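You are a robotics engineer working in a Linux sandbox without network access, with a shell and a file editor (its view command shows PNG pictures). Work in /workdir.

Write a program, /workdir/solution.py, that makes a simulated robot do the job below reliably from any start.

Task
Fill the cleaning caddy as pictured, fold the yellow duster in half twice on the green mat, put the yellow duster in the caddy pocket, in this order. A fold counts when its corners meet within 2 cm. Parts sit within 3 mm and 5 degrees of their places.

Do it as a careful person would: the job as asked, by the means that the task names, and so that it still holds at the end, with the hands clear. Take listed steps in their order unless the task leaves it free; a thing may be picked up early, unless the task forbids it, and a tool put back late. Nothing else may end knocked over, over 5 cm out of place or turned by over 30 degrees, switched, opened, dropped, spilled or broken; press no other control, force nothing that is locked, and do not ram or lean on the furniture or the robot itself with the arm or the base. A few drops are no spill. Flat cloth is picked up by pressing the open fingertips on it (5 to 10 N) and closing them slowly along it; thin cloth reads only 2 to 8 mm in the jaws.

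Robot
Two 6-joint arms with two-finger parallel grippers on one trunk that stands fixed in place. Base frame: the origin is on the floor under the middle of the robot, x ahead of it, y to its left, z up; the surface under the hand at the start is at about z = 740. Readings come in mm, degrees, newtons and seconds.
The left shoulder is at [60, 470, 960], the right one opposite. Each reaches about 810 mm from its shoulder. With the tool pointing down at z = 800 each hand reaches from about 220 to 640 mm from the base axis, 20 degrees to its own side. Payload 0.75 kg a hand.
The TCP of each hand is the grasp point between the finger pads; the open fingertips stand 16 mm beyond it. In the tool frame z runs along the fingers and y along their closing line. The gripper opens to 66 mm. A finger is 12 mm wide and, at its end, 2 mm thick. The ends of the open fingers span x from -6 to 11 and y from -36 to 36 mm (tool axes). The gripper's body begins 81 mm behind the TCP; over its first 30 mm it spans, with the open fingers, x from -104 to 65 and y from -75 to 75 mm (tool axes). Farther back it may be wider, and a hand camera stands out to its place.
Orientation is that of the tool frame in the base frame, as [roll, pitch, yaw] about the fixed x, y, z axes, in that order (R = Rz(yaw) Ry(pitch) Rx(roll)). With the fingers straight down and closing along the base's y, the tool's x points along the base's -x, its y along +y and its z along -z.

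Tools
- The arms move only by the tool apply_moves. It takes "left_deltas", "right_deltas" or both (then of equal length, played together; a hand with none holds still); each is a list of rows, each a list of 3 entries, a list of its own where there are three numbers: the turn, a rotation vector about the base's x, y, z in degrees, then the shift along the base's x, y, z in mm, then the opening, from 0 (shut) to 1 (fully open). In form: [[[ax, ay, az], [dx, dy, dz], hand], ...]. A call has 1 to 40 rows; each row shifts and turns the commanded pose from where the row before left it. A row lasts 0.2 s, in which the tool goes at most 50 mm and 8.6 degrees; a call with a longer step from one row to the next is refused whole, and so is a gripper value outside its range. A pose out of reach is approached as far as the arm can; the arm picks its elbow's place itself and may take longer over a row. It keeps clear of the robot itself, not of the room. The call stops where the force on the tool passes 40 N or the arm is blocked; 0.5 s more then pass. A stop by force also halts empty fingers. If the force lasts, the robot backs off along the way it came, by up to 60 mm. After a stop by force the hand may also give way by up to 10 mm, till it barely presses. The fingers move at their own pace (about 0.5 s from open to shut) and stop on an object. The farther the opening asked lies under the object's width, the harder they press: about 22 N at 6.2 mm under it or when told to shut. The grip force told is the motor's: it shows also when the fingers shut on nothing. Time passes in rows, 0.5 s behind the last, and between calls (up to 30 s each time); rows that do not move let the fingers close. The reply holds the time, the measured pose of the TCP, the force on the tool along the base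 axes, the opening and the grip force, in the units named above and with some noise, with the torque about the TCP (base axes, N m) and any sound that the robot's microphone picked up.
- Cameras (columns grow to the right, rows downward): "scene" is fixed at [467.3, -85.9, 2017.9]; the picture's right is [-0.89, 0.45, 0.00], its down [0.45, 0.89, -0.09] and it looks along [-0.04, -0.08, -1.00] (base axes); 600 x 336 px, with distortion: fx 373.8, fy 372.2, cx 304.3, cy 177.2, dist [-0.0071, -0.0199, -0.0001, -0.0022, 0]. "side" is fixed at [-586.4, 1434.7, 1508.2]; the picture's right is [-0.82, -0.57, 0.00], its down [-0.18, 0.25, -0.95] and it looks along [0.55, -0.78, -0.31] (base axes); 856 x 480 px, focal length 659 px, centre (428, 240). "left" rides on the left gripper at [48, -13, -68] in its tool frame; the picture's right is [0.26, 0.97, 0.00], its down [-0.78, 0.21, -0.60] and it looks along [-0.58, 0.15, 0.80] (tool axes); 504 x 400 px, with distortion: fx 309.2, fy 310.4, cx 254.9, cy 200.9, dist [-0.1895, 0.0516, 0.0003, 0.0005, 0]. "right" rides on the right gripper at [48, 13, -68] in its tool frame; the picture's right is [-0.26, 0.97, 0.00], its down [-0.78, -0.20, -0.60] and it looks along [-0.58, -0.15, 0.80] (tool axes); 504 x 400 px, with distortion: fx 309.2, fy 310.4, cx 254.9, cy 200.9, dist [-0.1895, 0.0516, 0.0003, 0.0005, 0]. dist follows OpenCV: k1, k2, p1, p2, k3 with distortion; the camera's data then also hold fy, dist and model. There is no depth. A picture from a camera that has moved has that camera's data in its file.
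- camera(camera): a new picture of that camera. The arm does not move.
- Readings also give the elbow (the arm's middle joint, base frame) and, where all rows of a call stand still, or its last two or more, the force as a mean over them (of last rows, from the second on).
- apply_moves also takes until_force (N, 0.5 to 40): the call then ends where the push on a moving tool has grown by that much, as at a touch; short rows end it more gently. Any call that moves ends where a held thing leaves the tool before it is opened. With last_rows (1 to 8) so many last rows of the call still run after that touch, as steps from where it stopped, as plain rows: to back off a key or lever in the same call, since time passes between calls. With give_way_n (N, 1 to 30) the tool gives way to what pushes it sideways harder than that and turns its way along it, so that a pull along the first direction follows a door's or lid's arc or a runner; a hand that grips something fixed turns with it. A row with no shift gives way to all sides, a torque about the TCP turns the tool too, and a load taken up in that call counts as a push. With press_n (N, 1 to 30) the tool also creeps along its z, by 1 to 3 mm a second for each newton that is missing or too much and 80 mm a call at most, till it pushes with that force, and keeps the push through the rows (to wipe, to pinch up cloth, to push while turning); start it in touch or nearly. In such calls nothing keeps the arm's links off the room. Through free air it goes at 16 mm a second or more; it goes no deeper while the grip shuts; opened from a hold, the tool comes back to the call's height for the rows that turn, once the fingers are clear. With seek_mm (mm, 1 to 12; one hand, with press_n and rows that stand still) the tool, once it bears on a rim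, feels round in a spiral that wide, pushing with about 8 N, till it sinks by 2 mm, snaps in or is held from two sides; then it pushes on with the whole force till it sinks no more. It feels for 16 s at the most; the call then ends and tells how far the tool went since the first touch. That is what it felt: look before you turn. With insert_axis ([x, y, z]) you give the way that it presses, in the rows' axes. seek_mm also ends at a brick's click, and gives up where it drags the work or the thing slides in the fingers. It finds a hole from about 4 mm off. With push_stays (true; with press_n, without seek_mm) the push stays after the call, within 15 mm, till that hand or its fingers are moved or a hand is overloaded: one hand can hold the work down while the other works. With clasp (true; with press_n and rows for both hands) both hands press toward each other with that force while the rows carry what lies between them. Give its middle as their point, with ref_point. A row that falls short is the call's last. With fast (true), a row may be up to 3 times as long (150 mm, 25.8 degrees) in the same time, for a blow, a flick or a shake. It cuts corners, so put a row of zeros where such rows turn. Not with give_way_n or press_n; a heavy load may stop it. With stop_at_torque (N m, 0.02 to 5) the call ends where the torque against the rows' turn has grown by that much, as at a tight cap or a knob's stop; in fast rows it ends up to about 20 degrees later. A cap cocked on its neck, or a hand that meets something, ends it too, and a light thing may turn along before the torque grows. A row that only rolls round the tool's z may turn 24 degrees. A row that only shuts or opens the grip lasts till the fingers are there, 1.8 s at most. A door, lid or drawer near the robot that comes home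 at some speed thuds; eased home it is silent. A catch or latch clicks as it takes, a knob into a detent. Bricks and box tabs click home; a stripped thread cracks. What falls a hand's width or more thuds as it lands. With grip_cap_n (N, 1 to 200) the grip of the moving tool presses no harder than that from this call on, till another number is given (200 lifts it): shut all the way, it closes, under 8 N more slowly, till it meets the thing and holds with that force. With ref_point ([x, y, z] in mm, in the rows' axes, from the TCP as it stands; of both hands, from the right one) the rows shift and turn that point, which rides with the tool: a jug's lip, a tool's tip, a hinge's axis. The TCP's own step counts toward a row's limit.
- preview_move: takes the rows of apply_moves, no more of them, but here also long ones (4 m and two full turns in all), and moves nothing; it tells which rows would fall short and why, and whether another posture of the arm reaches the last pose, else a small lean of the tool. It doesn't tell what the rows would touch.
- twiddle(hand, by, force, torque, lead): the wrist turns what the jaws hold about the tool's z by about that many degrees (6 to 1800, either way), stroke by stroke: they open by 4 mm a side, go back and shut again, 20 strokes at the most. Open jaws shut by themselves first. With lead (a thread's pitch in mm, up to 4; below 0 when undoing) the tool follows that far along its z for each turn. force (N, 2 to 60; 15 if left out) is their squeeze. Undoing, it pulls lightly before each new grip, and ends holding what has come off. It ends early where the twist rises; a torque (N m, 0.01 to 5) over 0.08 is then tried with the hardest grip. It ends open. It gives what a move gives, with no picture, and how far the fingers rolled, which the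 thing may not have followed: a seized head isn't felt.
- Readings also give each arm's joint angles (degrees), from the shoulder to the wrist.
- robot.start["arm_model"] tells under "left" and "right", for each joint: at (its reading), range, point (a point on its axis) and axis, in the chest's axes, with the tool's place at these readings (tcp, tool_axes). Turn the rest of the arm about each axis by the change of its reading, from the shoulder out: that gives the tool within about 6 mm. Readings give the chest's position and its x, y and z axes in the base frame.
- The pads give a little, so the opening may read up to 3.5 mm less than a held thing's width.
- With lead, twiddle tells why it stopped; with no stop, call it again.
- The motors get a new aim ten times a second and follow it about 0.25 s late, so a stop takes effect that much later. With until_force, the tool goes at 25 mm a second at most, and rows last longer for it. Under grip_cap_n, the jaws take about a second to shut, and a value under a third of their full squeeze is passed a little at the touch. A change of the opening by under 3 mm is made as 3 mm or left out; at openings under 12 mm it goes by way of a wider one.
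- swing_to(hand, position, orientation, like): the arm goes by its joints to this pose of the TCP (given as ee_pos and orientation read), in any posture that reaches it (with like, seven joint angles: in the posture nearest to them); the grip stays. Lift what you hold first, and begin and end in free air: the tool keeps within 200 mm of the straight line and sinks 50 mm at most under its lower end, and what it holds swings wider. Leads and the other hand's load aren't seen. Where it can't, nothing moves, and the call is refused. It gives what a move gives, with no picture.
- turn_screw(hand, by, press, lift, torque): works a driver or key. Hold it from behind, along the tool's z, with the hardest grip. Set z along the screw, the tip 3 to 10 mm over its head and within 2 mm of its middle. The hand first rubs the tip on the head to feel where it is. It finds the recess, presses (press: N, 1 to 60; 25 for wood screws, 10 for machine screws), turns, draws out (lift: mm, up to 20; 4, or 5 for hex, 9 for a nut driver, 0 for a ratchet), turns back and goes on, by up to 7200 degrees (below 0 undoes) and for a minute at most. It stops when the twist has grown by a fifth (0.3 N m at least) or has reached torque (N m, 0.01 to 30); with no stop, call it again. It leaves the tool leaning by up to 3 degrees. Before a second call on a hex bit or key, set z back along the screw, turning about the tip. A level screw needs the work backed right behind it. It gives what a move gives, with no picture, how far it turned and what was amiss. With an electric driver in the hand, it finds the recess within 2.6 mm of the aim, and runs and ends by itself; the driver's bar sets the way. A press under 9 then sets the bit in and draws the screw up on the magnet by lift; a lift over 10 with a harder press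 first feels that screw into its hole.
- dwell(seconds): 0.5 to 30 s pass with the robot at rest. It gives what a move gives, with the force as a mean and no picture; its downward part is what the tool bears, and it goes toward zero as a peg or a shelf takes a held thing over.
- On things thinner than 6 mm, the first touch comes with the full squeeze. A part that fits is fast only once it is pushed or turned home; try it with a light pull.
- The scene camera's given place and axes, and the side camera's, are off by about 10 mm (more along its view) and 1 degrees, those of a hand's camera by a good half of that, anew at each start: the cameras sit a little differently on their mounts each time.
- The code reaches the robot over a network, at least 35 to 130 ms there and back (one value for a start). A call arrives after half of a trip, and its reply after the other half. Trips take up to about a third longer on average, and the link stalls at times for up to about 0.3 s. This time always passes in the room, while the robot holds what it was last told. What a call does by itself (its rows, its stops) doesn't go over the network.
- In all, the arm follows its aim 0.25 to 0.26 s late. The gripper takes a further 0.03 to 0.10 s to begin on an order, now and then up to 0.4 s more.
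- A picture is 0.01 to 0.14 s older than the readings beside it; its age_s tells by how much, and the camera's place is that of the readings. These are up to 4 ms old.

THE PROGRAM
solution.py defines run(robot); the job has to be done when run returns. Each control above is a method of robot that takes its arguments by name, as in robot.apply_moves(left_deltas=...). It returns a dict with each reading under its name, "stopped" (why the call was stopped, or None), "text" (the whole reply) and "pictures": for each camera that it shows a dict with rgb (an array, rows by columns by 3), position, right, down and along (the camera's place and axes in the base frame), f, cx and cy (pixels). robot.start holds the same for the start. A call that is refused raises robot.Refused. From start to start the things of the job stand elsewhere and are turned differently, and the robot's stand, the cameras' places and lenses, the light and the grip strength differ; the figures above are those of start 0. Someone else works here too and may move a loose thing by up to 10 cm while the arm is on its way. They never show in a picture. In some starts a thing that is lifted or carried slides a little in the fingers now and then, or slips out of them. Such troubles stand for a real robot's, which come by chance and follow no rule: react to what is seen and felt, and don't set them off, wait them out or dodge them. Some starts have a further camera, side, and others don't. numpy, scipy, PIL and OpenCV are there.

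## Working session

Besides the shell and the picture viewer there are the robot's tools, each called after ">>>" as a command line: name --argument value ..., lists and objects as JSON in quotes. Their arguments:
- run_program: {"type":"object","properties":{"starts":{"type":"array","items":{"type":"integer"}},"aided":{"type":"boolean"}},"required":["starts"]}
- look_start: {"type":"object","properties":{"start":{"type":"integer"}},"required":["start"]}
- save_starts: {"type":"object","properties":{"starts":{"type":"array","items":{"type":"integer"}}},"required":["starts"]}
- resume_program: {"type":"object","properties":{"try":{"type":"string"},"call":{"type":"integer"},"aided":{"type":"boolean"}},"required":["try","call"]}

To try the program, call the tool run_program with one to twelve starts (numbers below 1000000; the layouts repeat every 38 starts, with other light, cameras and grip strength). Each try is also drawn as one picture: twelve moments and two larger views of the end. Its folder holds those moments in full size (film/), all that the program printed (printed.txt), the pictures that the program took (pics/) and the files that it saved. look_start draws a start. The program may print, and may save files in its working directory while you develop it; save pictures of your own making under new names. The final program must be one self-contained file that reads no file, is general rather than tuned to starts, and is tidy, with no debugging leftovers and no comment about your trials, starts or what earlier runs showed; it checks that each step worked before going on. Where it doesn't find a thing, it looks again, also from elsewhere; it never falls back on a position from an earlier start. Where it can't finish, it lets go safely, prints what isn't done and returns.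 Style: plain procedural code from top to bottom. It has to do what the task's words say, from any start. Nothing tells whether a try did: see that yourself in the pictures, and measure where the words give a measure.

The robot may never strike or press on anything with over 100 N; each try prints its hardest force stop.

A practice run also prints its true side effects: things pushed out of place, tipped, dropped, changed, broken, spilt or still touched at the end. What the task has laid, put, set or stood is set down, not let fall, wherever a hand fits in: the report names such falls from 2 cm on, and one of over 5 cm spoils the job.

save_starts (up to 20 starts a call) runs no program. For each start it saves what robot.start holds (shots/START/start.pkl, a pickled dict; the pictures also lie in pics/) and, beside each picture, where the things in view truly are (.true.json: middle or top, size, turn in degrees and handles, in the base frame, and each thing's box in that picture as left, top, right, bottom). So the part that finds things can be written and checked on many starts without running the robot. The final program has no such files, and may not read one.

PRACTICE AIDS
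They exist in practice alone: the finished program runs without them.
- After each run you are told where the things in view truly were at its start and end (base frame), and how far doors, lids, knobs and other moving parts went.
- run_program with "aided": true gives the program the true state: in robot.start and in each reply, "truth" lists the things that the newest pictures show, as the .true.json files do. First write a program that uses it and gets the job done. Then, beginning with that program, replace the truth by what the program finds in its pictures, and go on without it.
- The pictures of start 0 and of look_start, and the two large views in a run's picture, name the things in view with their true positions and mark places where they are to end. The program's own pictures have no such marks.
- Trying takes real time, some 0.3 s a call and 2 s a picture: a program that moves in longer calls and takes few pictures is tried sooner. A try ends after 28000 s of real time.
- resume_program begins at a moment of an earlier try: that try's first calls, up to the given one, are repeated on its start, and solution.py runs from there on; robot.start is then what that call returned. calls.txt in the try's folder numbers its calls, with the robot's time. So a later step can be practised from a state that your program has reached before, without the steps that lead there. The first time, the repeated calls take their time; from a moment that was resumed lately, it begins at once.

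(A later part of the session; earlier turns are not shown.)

```bash
cd /workdir && cat src/p2_calib.py
```

```text
# ---------------------------------------------------------------- the mat, and calibrating the arms on it

MAT_HALF, MAT_TOP = np.array([180., 190.]), TABLE + 2
MAT_COLOUR = np.array([.59, 1., .70])


def ratios(rgb):
    return (rgb[..., 0] + 1) / (rgb[..., 1] + 1), (rgb[..., 2] + 1) / (rgb[..., 1] + 1)


def is_mat(rgb):
    red, blue = ratios(rgb)
    return (red > .35) & (red < .8) & (blue > .5) & (blue < .9) & (rgb[..., 1] > 35)


def is_duster(rgb):
    red, blue = ratios(rgb)
    return (red > 1.05) & (red < 1.6) & (blue < .42) & (rgb[..., 0] > 60)


def is_wood(rgb):
    red, blue = ratios(rgb)
    return (red > 1.1) & (red < 1.5) & (blue > .45) & (blue < .82) & (rgb[..., 0] > 60)


def ground(low, high, step, z):
    """A level grid of points."""
    x, y = np.meshgrid(np.arange(low[0], high[0], step), np.arange(low[1], high[1], step), indexing='ij')
    return np.stack([x, y, np.full_like(x, z, dtype=float)], -1)


def find_mat(views):
    """The mat's middle and turn (x, y, angle), to a centimetre or two, or None."""
    grid = ground((100, -600), (900, 500), 5., MAT_TOP)
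    votes = np.zeros(grid.shape[:2], np.float32)
    for view in views:
        rgb = sample(view['rgb'], project(view, grid))
        votes += 1. * (is_mat(rgb) | is_duster(rgb)) - is_wood(rgb)
    votes = np.sign(votes)
    around = ground((-300, -300), (301, 301), 5., 0)
    best = (0, None)
    for angle in range(-30, 31, 3):
        outside = np.max(np.abs(around @ rot_z(angle))[..., :2] - MAT_HALF, -1)
        kernel = (1. * (outside < 0) - ((outside > 0) & (outside < 35))).astype(np.float32)
        score = cv2.filter2D(votes, -1, kernel, borderType=cv2.BORDER_CONSTANT) / np.sum(outside < 0)
        if score.max() > max(best[0], .7):
            best = (score.max(), np.r_[grid[np.unravel_index(score.argmax(), score.shape)][:2], angle])
    return best[1]


def mat_outline(view):
    """Rays to where the mat meets the table in a picture, and rays to points just outside these."""
    rgb = view['rgb']
    green = rgb[..., 1] - rgb[..., 0]
    mask = cv2.morphologyEx(is_mat(rgb).astype(np.uint8), cv2.MORPH_OPEN, np.ones((3, 3)))
    contours = cv2.findContours(mask, cv2.RETR_LIST, cv2.CHAIN_APPROX_NONE)[0]
    pixels = np.concatenate([np.ones((1, 2))] + [c[::3, 0] for c in contours if len(c) > 60])
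    smooth = cv2.GaussianBlur(green, (0, 0), 2)
    out = -unit(sample(np.dstack([cv2.Sobel(smooth, -1, 1, 0), cv2.Sobel(smooth, -1, 0, 1)]), pixels))
    across = np.arange(-4, 5.1, .5)
    colours = sample(rgb, pixels[:, None] + out[:, None] * across[:, None])
    good = is_mat(colours[:, 1]) & is_mat(colours[:, 3]) & is_wood(colours[:, -1]) & is_wood(colours[:, -3])
    profile = colours[..., 1] - colours[..., 0]
    share = (profile - profile[:, -2:-1]) / np.maximum(profile[:, 1:2] - profile[:, -2:-1], 1)
    pixels = pixels + out * (across[0] - .25 + .5 * np.clip(share, 0, 1).sum(1))[:, None]
    return rays(view, pixels)[good], rays(view, pixels + out)[good]


def mat_misfit(p, R, outline, mat, sides=None):
    """How far, as an angle seen from a camera, the outline lies from the mat's sides; and which sides these are."""
    frame, middle = rot_z(mat[2]), np.r_[mat[:2], 0]
    normals = np.array([[1., 0], [0, 1], [-1, 0], [0, -1]])
    p, R = (p - middle) @ frame, frame.T @ R
    points = on_level(p, outline[0] @ R.T, MAT_TOP)
    if sides is None:
        outward = on_level(p, outline[1] @ R.T, MAT_TOP) - points
        beyond = points[:, :2] @ normals.T - np.tile(MAT_HALF, 2)
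        sides = np.argmin(np.abs(beyond) + 300 * (unit(outward[:, :2]) @ normals.T < .3), 1)
    half = MAT_HALF[sides % 2]
    sees_flank = normals[sides] @ p[:2] > half
    points = on_level(p, outline[0] @ R.T, np.where(sees_flank, TABLE, MAT_TOP))
    return (np.sum(points[:, :2] * normals[sides], 1) - half) / norm(points - p), sides


def calibrate(bot, views, mat):
    """Fit both arms' joint and camera errors, and the mat's place, to the mat's outline in the hands' pictures."""
    outlines = [mat_outline(view) for view in views]
    spread = np.r_[ERROR_SPREAD, ERROR_SPREAD, 50, 50, 5]
    prior = np.r_[0 * ERROR_SPREAD, 0 * ERROR_SPREAD, mat]
    x = np.r_[bot['left']['errors'], bot['right']['errors'], mat]

    def misfits(x, sides):
        found = []
        for view, outline, side in zip(views, outlines, sides):
            errors = x[:-3].reshape(2, -1)[HANDS.index(view['camera'])]
            found.append(mat_misfit(*camera_pose(view['camera'], view['read'], errors), outline, x[-3:], side))
        return np.concatenate([f[0] for f in found]) * 310, [f[1] for f in found]

    for tolerance in (20, 15, 10, 7, 5, 3, 2, 1.5, 1, 1, .7, .7, .7):
        sides = misfits(x, [None] * len(views))[1]
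        x = refine(lambda x: misfits(x, sides)[0], x, prior, spread, tolerance, 1.)
    (bot['left']['errors'], bot['right']['errors']), bot['mat'] = x[:-3].reshape(2, -1), x[-3:]
    for view in views:
        place_camera(view, bot[view['camera']]['errors'])
    return np.abs(misfits(x, sides)[0])


def balance_colours(bot, views):
    """Take each camera's colour cast off its pictures, these and all later ones, going by the mat's green."""
    for camera in {view['camera'] for view in views}:
        mine = [view for view in views if view['camera'] == camera]
        green = np.concatenate([view['rgb'][is_mat(view['rgb'])] for view in mine])
        gains = np.float32(MAT_COLOUR / np.median(green / green[:, 1:2], 0))
        bot['gains'][camera] = bot['gains'].get(camera, 1) * gains
        for view in mine:
            view['rgb'] *= gains


def align_scene_camera(bot, view):
    """Correct the scene camera's given pose so that it sees the mat where the hands found it."""
    outline, x, spread = mat_outline(view), np.zeros(6), np.array([10., 10, 15, 1, 1, 1])

    def misfits(x, sides=None):
        return mat_misfit(view['p'] + x[:3], turn(x[3:]) @ view['R'], outline, bot['mat'], sides)

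    for tolerance in (20, 10, 5, 3, 2, 1, .7, .5, .5):
        sides = misfits(x)[1]
        x = refine(lambda x: misfits(x, sides)[0] * view['f'][0], x, np.zeros(6), spread, tolerance, .7)
    bot['scene'] = view['p'], view['R'] = view['p'] + x[:3], turn(x[3:]) @ view['R']
```

```bash
cd /workdir && ls && wc -l src/*.py && cat src/p9_cloth.py
```

```text
__pycache__
an2.py
b1.py
b2.py
b3.py
b4.py
build.sh
cad.py
cadgeo.pkl
dev.py
e1.py
e10.py
e11.py
e12.py
e13.py
e14.py
e15.py
e16.py
e17.py
e18.py
e19.py
e2.py
e20.py
e21.py
e22.py
e23.py
e24.py
e25.py
e26.py
e3.py
e4.py
e5.py
e6.py
e7.py
e8.py
e9.py
ed.py
errfit.py
head.py
kin.py
mkhold.py
mont.py
pics
plot.py
poses0.pkl
poses41.pkl
poses49.pkl
poses66.pkl
poses97.pkl
runs
sheet.py
shots
solution.py
src
src_bak_ctx6
src_bak_ctx7
src_bak_ctx8
src_bak_ctx9
start0
t1.py
t_31.py
t_b.py
t_bias.py
t_bl.py
t_bx.py
t_c.py
t_cad.py
t_cad2.py
t_cal.py
t_cal2.py
t_ck.py
t_cl.py
t_col.py
t_col2.py
t_ctl.py
t_d.py
t_dr.py
t_drift.py
t_dry.py
t_ds.py
t_e.py
t_el.py
t_ev.py
t_f.py
t_far.py
t_fe.py
t_fs.py
t_g.py
t_hand.py
t_hold.py
t_hv.py
t_in.py
t_k.py
t_l.sh
t_lead.py
t_leaf.py
t_ls.py
t_m.py
t_model.py
t_mv.py
t_off.py
t_part.py
t_pk.py
t_pl2.py
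t_pl3.py
t_pl4.py
t_plan.py
t_prof.py
t_prof2.py
t_prof3.py
t_q.py
t_r.py
t_r1s.py
t_r2.py
t_r2s.py
t_r3.py
t_r3s.py
t_reach.py
t_rl.py
t_s.py
t_sd.py
t_sp.py
t_tip.py
t_top.py
t_tr.py
t_two.py
t_two2.py
t_u.py
t_v.py
t_x.py
t_z.py
v
vis.py
x_cloth.py
   350 src/p1_base.py
   131 src/p2_calib.py
   138 src/p3_room.py
   269 src/p4_parts.py
    81 src/p5_caddy.py
   123 src/p6_plan.py
   184 src/p7_find.py
   364 src/p8_handle.py
   327 src/p9_cloth.py
   146 src/x_log.py
  2113 total


# ---------------------------------------------------------------- handling the duster

JOINT_GIVE = np.array([.45, .28, .2, .2, .1, .2])  # degrees for each N m
PRESS, PINCH_GAP, SLACK = 6.5, 41., 4.
DUSTER_HALF = 141.
CORNER_BITE, HANGING = 46., 154.  # how far from its open corner the folded duster is held, and how far it then hangs down


def cloth_in_view(bot):
    """A level grid of points over the table, and at which of them the scene camera sees the duster's yellow."""
    grid, view = ground((150, -750), (900, 400), 1., MAT_TOP + 3), look(bot, 'scene')
    rgb = sample(view['rgb'], project(view, grid))
    red, blue = ratios(rgb)
    yellow = (red > .97) & (blue < .47) & (rgb[..., 0] > 60)
    yellow &= rgb[..., 0] - rgb[..., 2] > .42 * np.percentile(np.r_[rgb[yellow, 0], 0], 70)
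    mask = cv2.morphologyEx(np.uint8(yellow), cv2.MORPH_OPEN, np.ones((3, 3)))
    return grid, cv2.morphologyEx(mask, cv2.MORPH_CLOSE, np.ones((15, 15)))


def corners_of(outline):
    """The near left, near right, far right and far left corners of an outline."""
    angle = wrap(cv2.minAreaRect(np.float32(outline[:, :2]))[2], 90)
    reaches = [outline @ rot_z(angle + diagonal)[:, 0] for diagonal in (135, 225, 315, 45)]
    return np.array([outline[reach > reach.max() - 1.5].mean(0) for reach in reaches])


def see_duster(bot):
    """Note the duster's outline, corners and size, and the directions away from the robot and to the left along its edges."""
    park(bot, HANDS, obstacles(bot))
    grid, mask = cloth_in_view(bot)
    contour = max(cv2.findContours(mask, cv2.RETR_EXTERNAL, cv2.CHAIN_APPROX_NONE)[0], key=cv2.contourArea, default=[])
    if len(contour) < 200:
        raise Trouble('the duster cannot be found')
    outline = grid[contour[:, 0, 1], contour[:, 0, 0]]
    corners = corners_of(outline)
    left = unit(corners[0] - corners[1] + corners[3] - corners[2])
    bot['duster'] = {'mask': mask, 'outline': outline, 'corners': corners, 'left': left, 'away': np.cross(left, UP),
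                     'sides': norm(corners - np.roll(corners, 1, 0)), 'area': cv2.contourArea(contour)}
    say('seen', bot['duster']['sides'].round().astype(int), '%.3f' % (bot['duster']['area'] / 282 ** 2))  # DEV
    return bot['duster']


def fingertip(R):
    """The middle between the fingertips' lowest points, in the tool frame."""
    return np.multiply.outer(2.5 + 6 * np.clip(-4 * R[..., 2, 0], -1, 1), [1, 0, 0]) + [0, 0, 16]


def tip_of(bot, hand):
    p, R = pose(bot, hand)
    return p + R @ fingertip(R)


def pose_at(station):
    """The tool's pose at a station: the fingertips' point, the heading along which they close, the lean that way, tilt and roll."""
    towards, lean, tilt, roll = station.T[3:]
    R = rot_z(towards) @ rot_y(lean) @ tool_frame(-90, tilt, roll)
    return station[..., :3] - np.einsum('...ij,...j', R, fingertip(R)), R


def courses(hand, ways):
    """Costs and stations, cheapest first, of taking a hand through these (point, heading, lean, leeway) with one tilt and roll."""
    holds = np.array([(tilt, roll) for roll in (0, 180) for tilt in range(-54, 55, 3)])
    total, stations, rolls = np.abs(holds[:, 0]) / 10, [], []
    for point, towards, lean, leeway in ways:
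        changes = np.arange(-leeway, leeway + 1, 5)
        options = np.array([[(*point, towards, lean + change, *hold) for change in changes] for hold in holds])
        q = inverse(hand, *pose_at(options.reshape(-1, 7))).reshape(len(holds), -1, 6)
        room = np.minimum(q - JOINT_LOW, JOINT_HIGH - q).min(-1)
        costs = np.abs(changes) / 15 + 20 / np.maximum(room, 1) + (q[..., 5] / 120) ** 2 + (q[..., 3] / 70) ** 2
        costs[room < 3] = np.inf
        best = np.arange(len(holds)), costs.argmin(1)
        total += costs[best] / len(ways)
        stations.append(options[best])
        rolls.append(q[best][:, 5])
    total[np.abs(np.diff(rolls, axis=0)).max(0) > 150] = np.inf
    return [(total[i], np.array(stations)[:, i]) for i in np.argsort(total) if total[i] < np.inf]


def room_between(left, right):
    """How far apart the two hands stay at their stations."""
    left, right = ([p + np.concatenate([finger_points(40), BODY[hand]]) @ R.T for p, R in zip(*pose_at(stations))]
                   for hand, stations in zip(HANDS, (left, right)))
    return min(cKDTree(a).query(b)[0].min() for a, b in zip(left, right))


def plan_stations(bot, ways, gap):
    """The cost of taking one or both hands along their ways, clear of things and of each other, and the stations for it."""
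    solids, options = obstacles(bot), {hand: courses(hand, ways[hand]) for hand in ways}

    @cache
    def tightness(hand, i):
        poses = enumerate(zip(*pose_at(options[hand][i][1])))
        free = min(clearance(hand, p + 12 * UP, R, 15 if k else gap, solids) for k, (p, R) in poses)
        return 10 / free if free > 3 else np.inf

    best = (np.inf, None)
    for choice in sorted(product(*(range(len(found)) for found in options.values())),
                         key=lambda choice: sum(options[hand][i][0] for hand, i in zip(ways, choice))):
        total = sum(options[hand][i][0] for hand, i in zip(ways, choice))
        if total >= best[0]:
            break
        plan = {hand: options[hand][i][1] for hand, i in zip(ways, choice)}
        total += sum(tightness(hand, i) for hand, i in zip(ways, choice))
        if len(plan) == 2 and total < best[0]:
            room = room_between(plan['left'], plan['right'])
            total += max(0, 60 - room) / 15 if room > 20 else np.inf
        if total < best[0]:
            best = (total, plan)
    return best


def lead(bot, plan, part=slice(None), pace=8.):
    """Lead one or both hands, in step, along a rounded line through a part of their stations."""
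    stations = np.stack([plan[hand][part] for hand in plan], 1)
    for _ in range(3):
        cuts = np.stack([.75 * stations[:-1] + .25 * stations[1:], .25 * stations[:-1] + .75 * stations[1:]], 1)
        stations = np.concatenate([stations[:1], *cuts, stations[-1:]])
    lengths = np.r_[0, np.cumsum(norm(np.diff(stations[..., :4], axis=0)).max(1))]
    along = np.r_[steps(int(lengths[-1] / pace) + 1), 1, 1] * lengths[-1]
    follow(bot, {hand: inverse(hand, *pose_at(np.array([np.interp(along, lengths, column) for column in stations[:, i].T]).T))
                 for i, hand in enumerate(plan)})


def pressing_aim(bot, hand, p, R, force):
    """The command with which a hand at this pose bears straight down with a force."""
    q = reading_for(hand, p, R, bot[hand]['errors'])
    heights = [compose(forward(hand, q + step), (fingertip(R), R))[0][2] for step in np.vstack([np.eye(6), np.zeros(6)]) / 100]
    torques = force * np.degrees(heights[6] - np.array(heights[:6])) / 10
    leads = friction_leads(q)
    return q + np.where(np.arange(6) == 1, leads[1], leads.mean(0)) + JOINT_GIVE * torques


def pinch(bot, plan, gap, drift=np.zeros(7)):
    """Press the open fingertips on the cloth at their first stations and close them, while these change by a drift."""
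    tools = {hand: pose_at(plan[hand][0]) for hand in plan}
    for hand, (p, R) in tools.items():
        travel(bot, hand, raised(hand, p, R, p[2] + 40), obstacles(bot), gap=gap)
    follow(bot, {hand: line(hand, pose(bot, hand), (p + 5 * UP, R), 8) for hand, (p, R) in tools.items()})
    for hand, (p, R) in tools.items():
        settle(bot, hand, p + 5 * UP, R, 1.5)
    stray = np.sum(cloth_in_view(bot)[1] > cv2.dilate(bot['duster']['mask'], np.ones((13, 13))))
    say('stray', stray)  # DEV
    if stray > 500:
        raise Trouble('the duster is not where it was')
    openings = np.r_[[gap] * 6, np.linspace(gap, 14, 8)[1:], [0] * 4]
    forces = PRESS * np.r_[0, .3, .6, [1] * 12, .4, 0]
    for _ in range(4):
        aims = {hand: [pressing_aim(bot, hand, *pose_at(plan[hand][0] + drift * (1 - opening / gap)), force)
                       for opening, force in zip(openings, forces)] for hand in plan}
        try:
            play(bot, aims, {hand: openings / FULL_OPENING for hand in plan})
            break
        except Trouble as trouble:
            say('pinch stopped', trouble)  # DEV
            if 'left the tool' not in str(trouble):
                raise
        openings = np.minimum(openings, min(bot[hand]['gap'] for hand in plan))
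    say('gaps', *[bot[h]['gap'] for h in plan])  # DEV
    for hand in plan:
        plan[hand][0] += drift


def check_pinch(bot, hand, layers):
    """A pleat of each layer adds to the opening."""
    if not .2 + 1.1 * layers < bot[hand]['gap'] < 12:
        raise Trouble(f'the {hand} hand has not got hold of the duster')


def draping(end, towards, lean):
    """The ways of a hand that trails hanging cloth along a heading and lays it down, till it is over a point."""
    return [(end - rot_z(towards)[:, 0] * back + up * UP, towards, 15 + (lean - 15) * share, 30)
            for back, up, share in ((196, 142, 0), (176, 120, 0), (112, 104, 0), (52, 60, .6), (12, 14, 1), (0, 11, 1))]


def release(bot, hands, away):
    follow(bot, {hand: [joints(bot, hand)] * 2 for hand in hands}, {hand: [.25, .4] for hand in hands})
    poses = {hand: pose(bot, hand) for hand in hands}
    follow(bot, {hand: line(hand, (p, R), raised(hand, p + 15 * away, R, p[2] + 70), 8) for hand, (p, R) in poses.items()})


def edge_point(outline, near, inward, inset):
    """The point so far inside an outline, on the line through a point near its edge."""
    beside = outline[np.abs((outline - near) @ np.cross(UP, inward)) < 6]
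    return near + inward * (np.min((beside - near) @ inward) + inset)


def halve(bot, points, layers, across, crease, towards, lean):
    """Pinch the duster at two points, lift it till it hangs doubled, and lay it down with its crease at about a place."""
    middle = (points['left'] + points['right']) / 2
    reins = {hand: at_height(p - middle, 0) - SLACK / 2 * unit(p - middle) for hand, p in points.items()}
    for shift, swing in ((0, 0), (-20, 0), (20, 8), (-20, -8)):
        ways = {hand: [(p, across, 0, 0), (middle + reins[hand] + 125 * UP, across, 0, 30)] + draping(
            crease + [shift, 0, 0] + rot_z(towards + swing - across) @ reins[hand], towards + swing, lean)
            for hand, p in points.items()}
        cost, plan = plan_stations(bot, ways, PINCH_GAP)
        if plan:
            break
    else:
        raise Trouble('the duster lies out of the reach of both hands')
    say('plan %.1f' % cost, *[plan[h][-1, 4:] for h in HANDS])  # DEV
    pinch(bot, plan, PINCH_GAP)
    for hand in HANDS:
        check_pinch(bot, hand, layers[hand])
    lead(bot, plan, slice(3), 9)
    lead(bot, plan, slice(2, None), 7)
    release(bot, HANDS, rot_z(towards)[:, 0])


def fold_once(bot, duster):
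    """Fold the duster so that its far half, whose edge bulges, lies underneath and shows as a lip."""
    middle, (x, y, _) = at_height(duster['corners'].mean(0), CLOTH_TOP), bot['mat']
    points = {hand: middle - SENSE[hand] * duster['left'] * (DUSTER_HALF - 9) for hand in HANDS}
    crease = np.array([max(430, x - 40), max(-125, np.clip(-80, y - 45, y + 29)), MAT_TOP])
    halve(bot, points, {'left': 1, 'right': 1}, heading(duster['away']), crease, -5, 25)
    say('R1', fold_report(bot))  # DEV


def fold_again(bot, duster):
    """Fold the doubled duster: one hand pinches both layers at the lip, the other one the top layer near the crease."""
    lip, (x, y, _) = edge_point(duster['outline'], duster['corners'][:2].mean(0), duster['away'], CFG['lip']), bot['mat']
    points = {'left': at_height(lip, MAT_TOP + 2), 'right': at_height(edge_point(duster['outline'], lip, -duster['away'], CFG['inset']), MAT_TOP + 4)}
    crease = np.array([max(385, x - 70), np.clip(-70, y - 90, y + 90), MAT_TOP]) + 70 * rot_z(CFG['tw'])[:, 0]
    halve(bot, points, {'left': 2, 'right': 1}, heading(-duster['left']), crease, CFG['tw'], CFG['lean2'])


def over_parts(bot, point):
    """A point, raised till the folded duster that hangs from it is clear of the parts."""
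    tops = [p + R[:, 2] * height_of(PARTS[name]) for name, (p, R) in bot['parts'].items()]
    return at_height(point, max([point[2]] + [top[2] + HANGING + 25 - norm((top - point)[:2]) for top in tops]))


def plan_pocketing(bot, held, outward, gap):
    """Stations for pinching the folded duster's open corner, carrying it hanging and laying it along a diagonal of the pocket."""
    pocket, across, best = bot['caddy'][0] + bot['caddy'][1] @ POCKET, heading(outward), (np.inf, None)
    lifted = held - outward * 90 + (HANGING + 20) * UP
    lifting = [(held + outward * gap / 2, across, CFG['lean'], 0), (held - outward * 25 + 70 * UP, across, 0, 30), (lifted, across, 0, 30)]
    for askew in (0, -12, 12):
        for diagonal, side in product((45, 135, 225, 315), (1,)):
            towards = heading(bot['caddy'][1][:, 0]) + diagonal + askew
            swing, along = wrap(towards + 90 * (1 - side) - across), rot_z(towards)[:, 0]
            laying = [(pocket + along * ahead + up * UP, across + swing, side * lean, 35) for ahead, up, lean in
                      ((-102, 209, 0), (-100, 174, 0), (-93, 142, 10), (-40, 120, 15), (23, 65, .8 * CFG['end']), (50 - CFG['h'] / 3, 7 + CFG['h'], CFG['end']), (60 - CFG['h'] / 3, CFG['h'], CFG['end']))]
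            carrying = [(over_parts(bot, lifted + (laying[0][0] - lifted) * share), across + swing * share, 0, 35)
                        for share in (.2, .4, .6, .8)]
            cost, plan = plan_stations(bot, {'right': lifting + carrying + laying}, gap)
            best = min(best, (cost + abs(swing) / 90 + 2 * (side < 0), plan), key=lambda option: option[0])
        if best[1]:
            return best[1]
    raise Trouble('the pocket is out of reach')


def lay_back(bot, plan, outward):
    """Undo the first lift of the folded duster's corner."""
    lead(bot, {'right': plan['right'][1::-1] + np.r_[6 * UP, 0, 0, 0, 0]})
    drop_corner(bot, outward)


def drop_corner(bot, outward):
    """Open the right hand so that its outer finger leaves the pleated corner room to unfold."""
    p, R = pose(bot, 'right')
    aside = p + outward * CFG['shift'] + CFG['rise'] * UP
    follow(bot, {'right': [inverse('right', p + (aside - p) * share, R) for share in (.6, 1, 1)]}, {'right': [CFG['open'] / FULL_OPENING]})
    move(bot, 'right', *raised('right', aside, R, aside[2] + 70), 8)


def put_in_pocket(bot, duster):
    """Carry the folded duster by all four corners, so that they stay together."""
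    outward = rot_z(90 + wrap(heading(duster['left']) - 45, 90))[:, 0]
    reach = duster['outline'] @ outward
    apex = duster['outline'][reach > reach.max() - 12].mean(0) + CFG['lat'] * np.cross(UP, outward)
    held, gap = at_height(apex + outward * (reach.max() - apex @ outward - CFG['bite']), MAT_TOP + 3), CFG['bite'] + 10
    plan = plan_pocketing(bot, held, outward, gap)
    say('plan3', plan['right'][-1, 3:].round())  # DEV
    pinch(bot, plan, gap, np.r_[-outward * gap / 2, 0, CFG['drift'], 0, 0])
    check_pinch(bot, 'right', 2)
    lead(bot, plan, slice(2))
    view = look(bot, 'right')
    under = at_height(held, MAT_TOP) + ground((-25, -12), (1, 13), 4., 0) @ rot_z(heading(outward)).T
    left_behind = is_duster(sample(view['rgb'], project(view, under))).mean()
    say('under %.2f' % left_behind, (true_corners(bot)[:, 2] - 742).round())  # DEV
    if left_behind > .5:
        lay_back(bot, plan, outward)
        CFG['bite'] = min(CFG['bite'] + 4, 56)
        raise Trouble("the duster's lowest layer was not caught")
    lead(bot, plan, slice(1, 8), 10)
    lead(bot, plan, slice(7, None), 7)
    drop_corner(bot, unit(at_height(plan['right'][-1] - plan['right'][-2], 0)))
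    say('R3', corner_report(bot))  # DEV


def is_in_pocket(bot, duster):
    p, R = bot['caddy']
    say('margins', (POCKET_HALF + ((duster['outline'] - p) @ R - POCKET)[:, :2].min(0)).round(), (POCKET_HALF - ((duster['outline'] - p) @ R - POCKET)[:, :2].max(0)).round())  # DEV
    return np.abs((duster['outline'] - p) @ R - POCKET)[:, :2].max() < POCKET_HALF + 6


def free_hands(bot):
    """After a mishap: lower what the hands hold of the duster, let go and lift them."""
    low = [hand for hand in HANDS if norm(pose(bot, hand)[0] - parking_pose(hand)[0]) > 50]
    if low:
        release(bot, low, np.zeros(3))


def tidy_duster(bot):
    """Fold the duster and put it away, each time going by how large it looks; tells whether that worked."""
    mishap = False
    for _ in range(CFG.get('tries', 9)):
        try:
            if mishap:
                free_hands(bot)
            duster, mishap = see_duster(bot), False
            say('R', corner_report(bot))  # DEV
            layers = 4 * DUSTER_HALF ** 2 / duster['area']
            if layers > 2.7 and is_in_pocket(bot, duster):
                return True
            TAG[0] = 'yellow duster %d' % (1 if layers < 1.4 else 2 if layers < 2.7 else 3)  # DEV
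            (fold_once if layers < 1.4 else fold_again if layers < 2.7 else put_in_pocket)(bot, duster)
        except Trouble as trouble:
            print(f'{trouble}; trying again')
            say('TROUBLE', trouble)  # DEV
            mishap = True
    return False


CFG = {'bite': 41, 'lean': 5, 'drift': 7, 'h': 42, 'end': 25, 'shift': 25, 'rise': 0, 'open': 66, 'lat': -4, 'inset': 30, 'lip': 5, 'tw': -138, 'lean2': 25}
```

```bash
cd /workdir && diff src_bak_ctx9/p9_cloth.py src/p9_cloth.py; cat build.sh; cat e20.py; cat ed.py
```

```text
6c6
< PRESS, PINCH_GAP = 6.5, 41.
---
> PRESS, PINCH_GAP, SLACK = 6.5, 41., 4.
189c189
< def halve(bot, points, layers, across, crease, towards):
---
> def halve(bot, points, layers, across, crease, towards, lean):
192,194c192,195
<     for shift, swing in ((0, 0), (-20, 0), (20, 15), (-20, -15)):
<         ways = {hand: [(p, across, 0, 0), (p + 125 * UP, across, 0, 30)] + draping(
<             crease + [shift, 0, 0] + rot_z(towards + swing - across) @ at_height(p - middle, 0), towards + swing, 25)
---
>     reins = {hand: at_height(p - middle, 0) - SLACK / 2 * unit(p - middle) for hand, p in points.items()}
>     for shift, swing in ((0, 0), (-20, 0), (20, 8), (-20, -8)):
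>         ways = {hand: [(p, across, 0, 0), (middle + reins[hand] + 125 * UP, across, 0, 30)] + draping(
>             crease + [shift, 0, 0] + rot_z(towards + swing - across) @ reins[hand], towards + swing, lean)
208,221d208
<     return plan
< 
< 
< def stroke(bot, hand, station, shift, force):
<     """Press the closed fingertips on the cloth at a station, slide them by a shift and lift them."""
<     p, R = pose_at(station)
<     follow(bot, {hand: line(hand, pose(bot, hand), (p + 30 * UP, R), 12) + line(hand, (p + 30 * UP, R), (p + 5 * UP, R), 6)}, {hand: [0]})
<     settle(bot, hand, p + 5 * UP, R, 1.5)
<     start = tip_of(bot, hand)  # DEV
<     shares, forces = np.r_[0, 0, 0, steps(6), 1, 1, 1], force * np.r_[0, .5, [1] * 8, .4, 0]
<     play(bot, {hand: [pressing_aim(bot, hand, p + shift * share, R, push) for share, push in zip(shares, forces)]})
<     say('stroke', tip_of(bot, hand) - start, bot[hand]['force'])  # DEV
<     p, R = pose(bot, hand)
<     move(bot, hand, *raised(hand, p, R, p[2] + 60), 8)
229c216
<     station = halve(bot, points, {'left': 1, 'right': 1}, heading(duster['away']), crease, -5)['left'][-1]
---
>     halve(bot, points, {'left': 1, 'right': 1}, heading(duster['away']), crease, -5, 25)
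231,234d217
<     frame = rot_z(station[3])
<     if CFG['drag']:
<         stroke(bot, 'left', np.r_[at_height(station[:3] + frame @ [-50, -8, 0], MAT_TOP + 3), station[3], 0, station[5:]], frame[:, 0] * CFG['drag'], CFG['push'])
<         say('R1', fold_report(bot))  # DEV
241,242c224,225
<     crease = np.array([max(410, x - 25), np.clip(-100, y - 65, y + 110), MAT_TOP])
<     halve(bot, points, {'left': 2, 'right': 1}, heading(duster['left']), crease, 20)
---
>     crease = np.array([max(385, x - 70), np.clip(-70, y - 90, y + 90), MAT_TOP]) + 70 * rot_z(CFG['tw'])[:, 0]
>     halve(bot, points, {'left': 2, 'right': 1}, heading(-duster['left']), crease, CFG['tw'], CFG['lean2'])
285,294d267
< def smooth_corner(bot, station, outward):
<     """Sweep the closed fingertips out over the corner that was held, to lay its pleat flat."""
<     floor = (bot['caddy'][0] + bot['caddy'][1] @ POCKET)[2]
<     ways = [np.r_[at_height(station[:3] + outward * ahead, floor + up), station[3:]]
<             for ahead, up in ((-15, 70), (-15, 25), (-12, CFG['sweep']), (20, CFG['sweep']), (50, CFG['sweep']), (54, 20), (54, 80))]
<     set_grip(bot, 'right', 0)
<     move(bot, 'right', *pose_at(ways[0]), 12)
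<     lead(bot, {'right': np.array(ways)}, pace=6)
< 
< 
297c270
<     outward = unit(duster['left'] - duster['away'])
---
>     outward = rot_z(90 + wrap(heading(duster['left']) - 45, 90))[:, 0]
311a285
>         CFG['bite'] = min(CFG['bite'] + 4, 56)
317,318d290
<     if CFG['sweep']:
<         smooth_corner(bot, plan['right'][-1], unit(at_height(plan['right'][-1] - plan['right'][-2], 0)))
355c327
< CFG = {'bite': 41, 'lean': 5, 'drift': 7, 'h': 42, 'end': 25, 'shift': 25, 'rise': 0, 'open': 66, 'lat': -4, 'inset': 30, 'lip': 5, 'drag': 0, 'push': 3, 'sweep': 0}
---
> CFG = {'bite': 41, 'lean': 5, 'drift': 7, 'h': 42, 'end': 25, 'shift': 25, 'rise': 0, 'open': 66, 'lat': -4, 'inset': 30, 'lip': 5, 'tw': -138, 'lean2': 25}
#!/bin/bash
# build.sh eN.py : experiment build;  build.sh : final build
cd /workdir
if [ -n "$1" ]; then cat src/p*.py src/x_log.py "$@" > solution.py; else cat src/p*.py > solution.py; fi
python3 -m py_compile solution.py && wc -l solution.py
STARTS = [1, 4, 7, 8, 9, 12, 13, 14, 15, 19, 20, 22]
RELEASES = [dict(h=9, end=25, shift=25, rise=8, open=50), dict(h=25, end=25, shift=25, rise=0, open=62),
            dict(h=9, end=0, shift=25, rise=5, open=50), dict(h=42, end=25, shift=25, rise=0, open=66)]


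def experiment(bot):
    k = STARTS.index(START)
    CFG.update(RELEASES[k % 4], lean=(4, 5, 6)[k % 3])
    say('cfg', *CFG.values())
    get_bearings(bot)
    for name in PARTS:
        if not stow(bot, name):
            print('FAILED', name)
            empty_hands(bot)
    print('duster', tidy_duster(bot), 'calls', bot['robot'].n)
import os
def _p(f): return f if os.path.exists(f) else '/workdir/src/'+f
def sub(f,a,b):
    f=_p(f); s=open(f).read(); assert s.count(a)==1,(s.count(a),a); open(f,'w').write(s.replace(a,b))
def between(f,a,b,new):
    f=_p(f); s=open(f).read(); i=s.index(a); j=s.index(b,i) if b else len(s); open(f,'w').write(s[:i]+new+s[j:])
```

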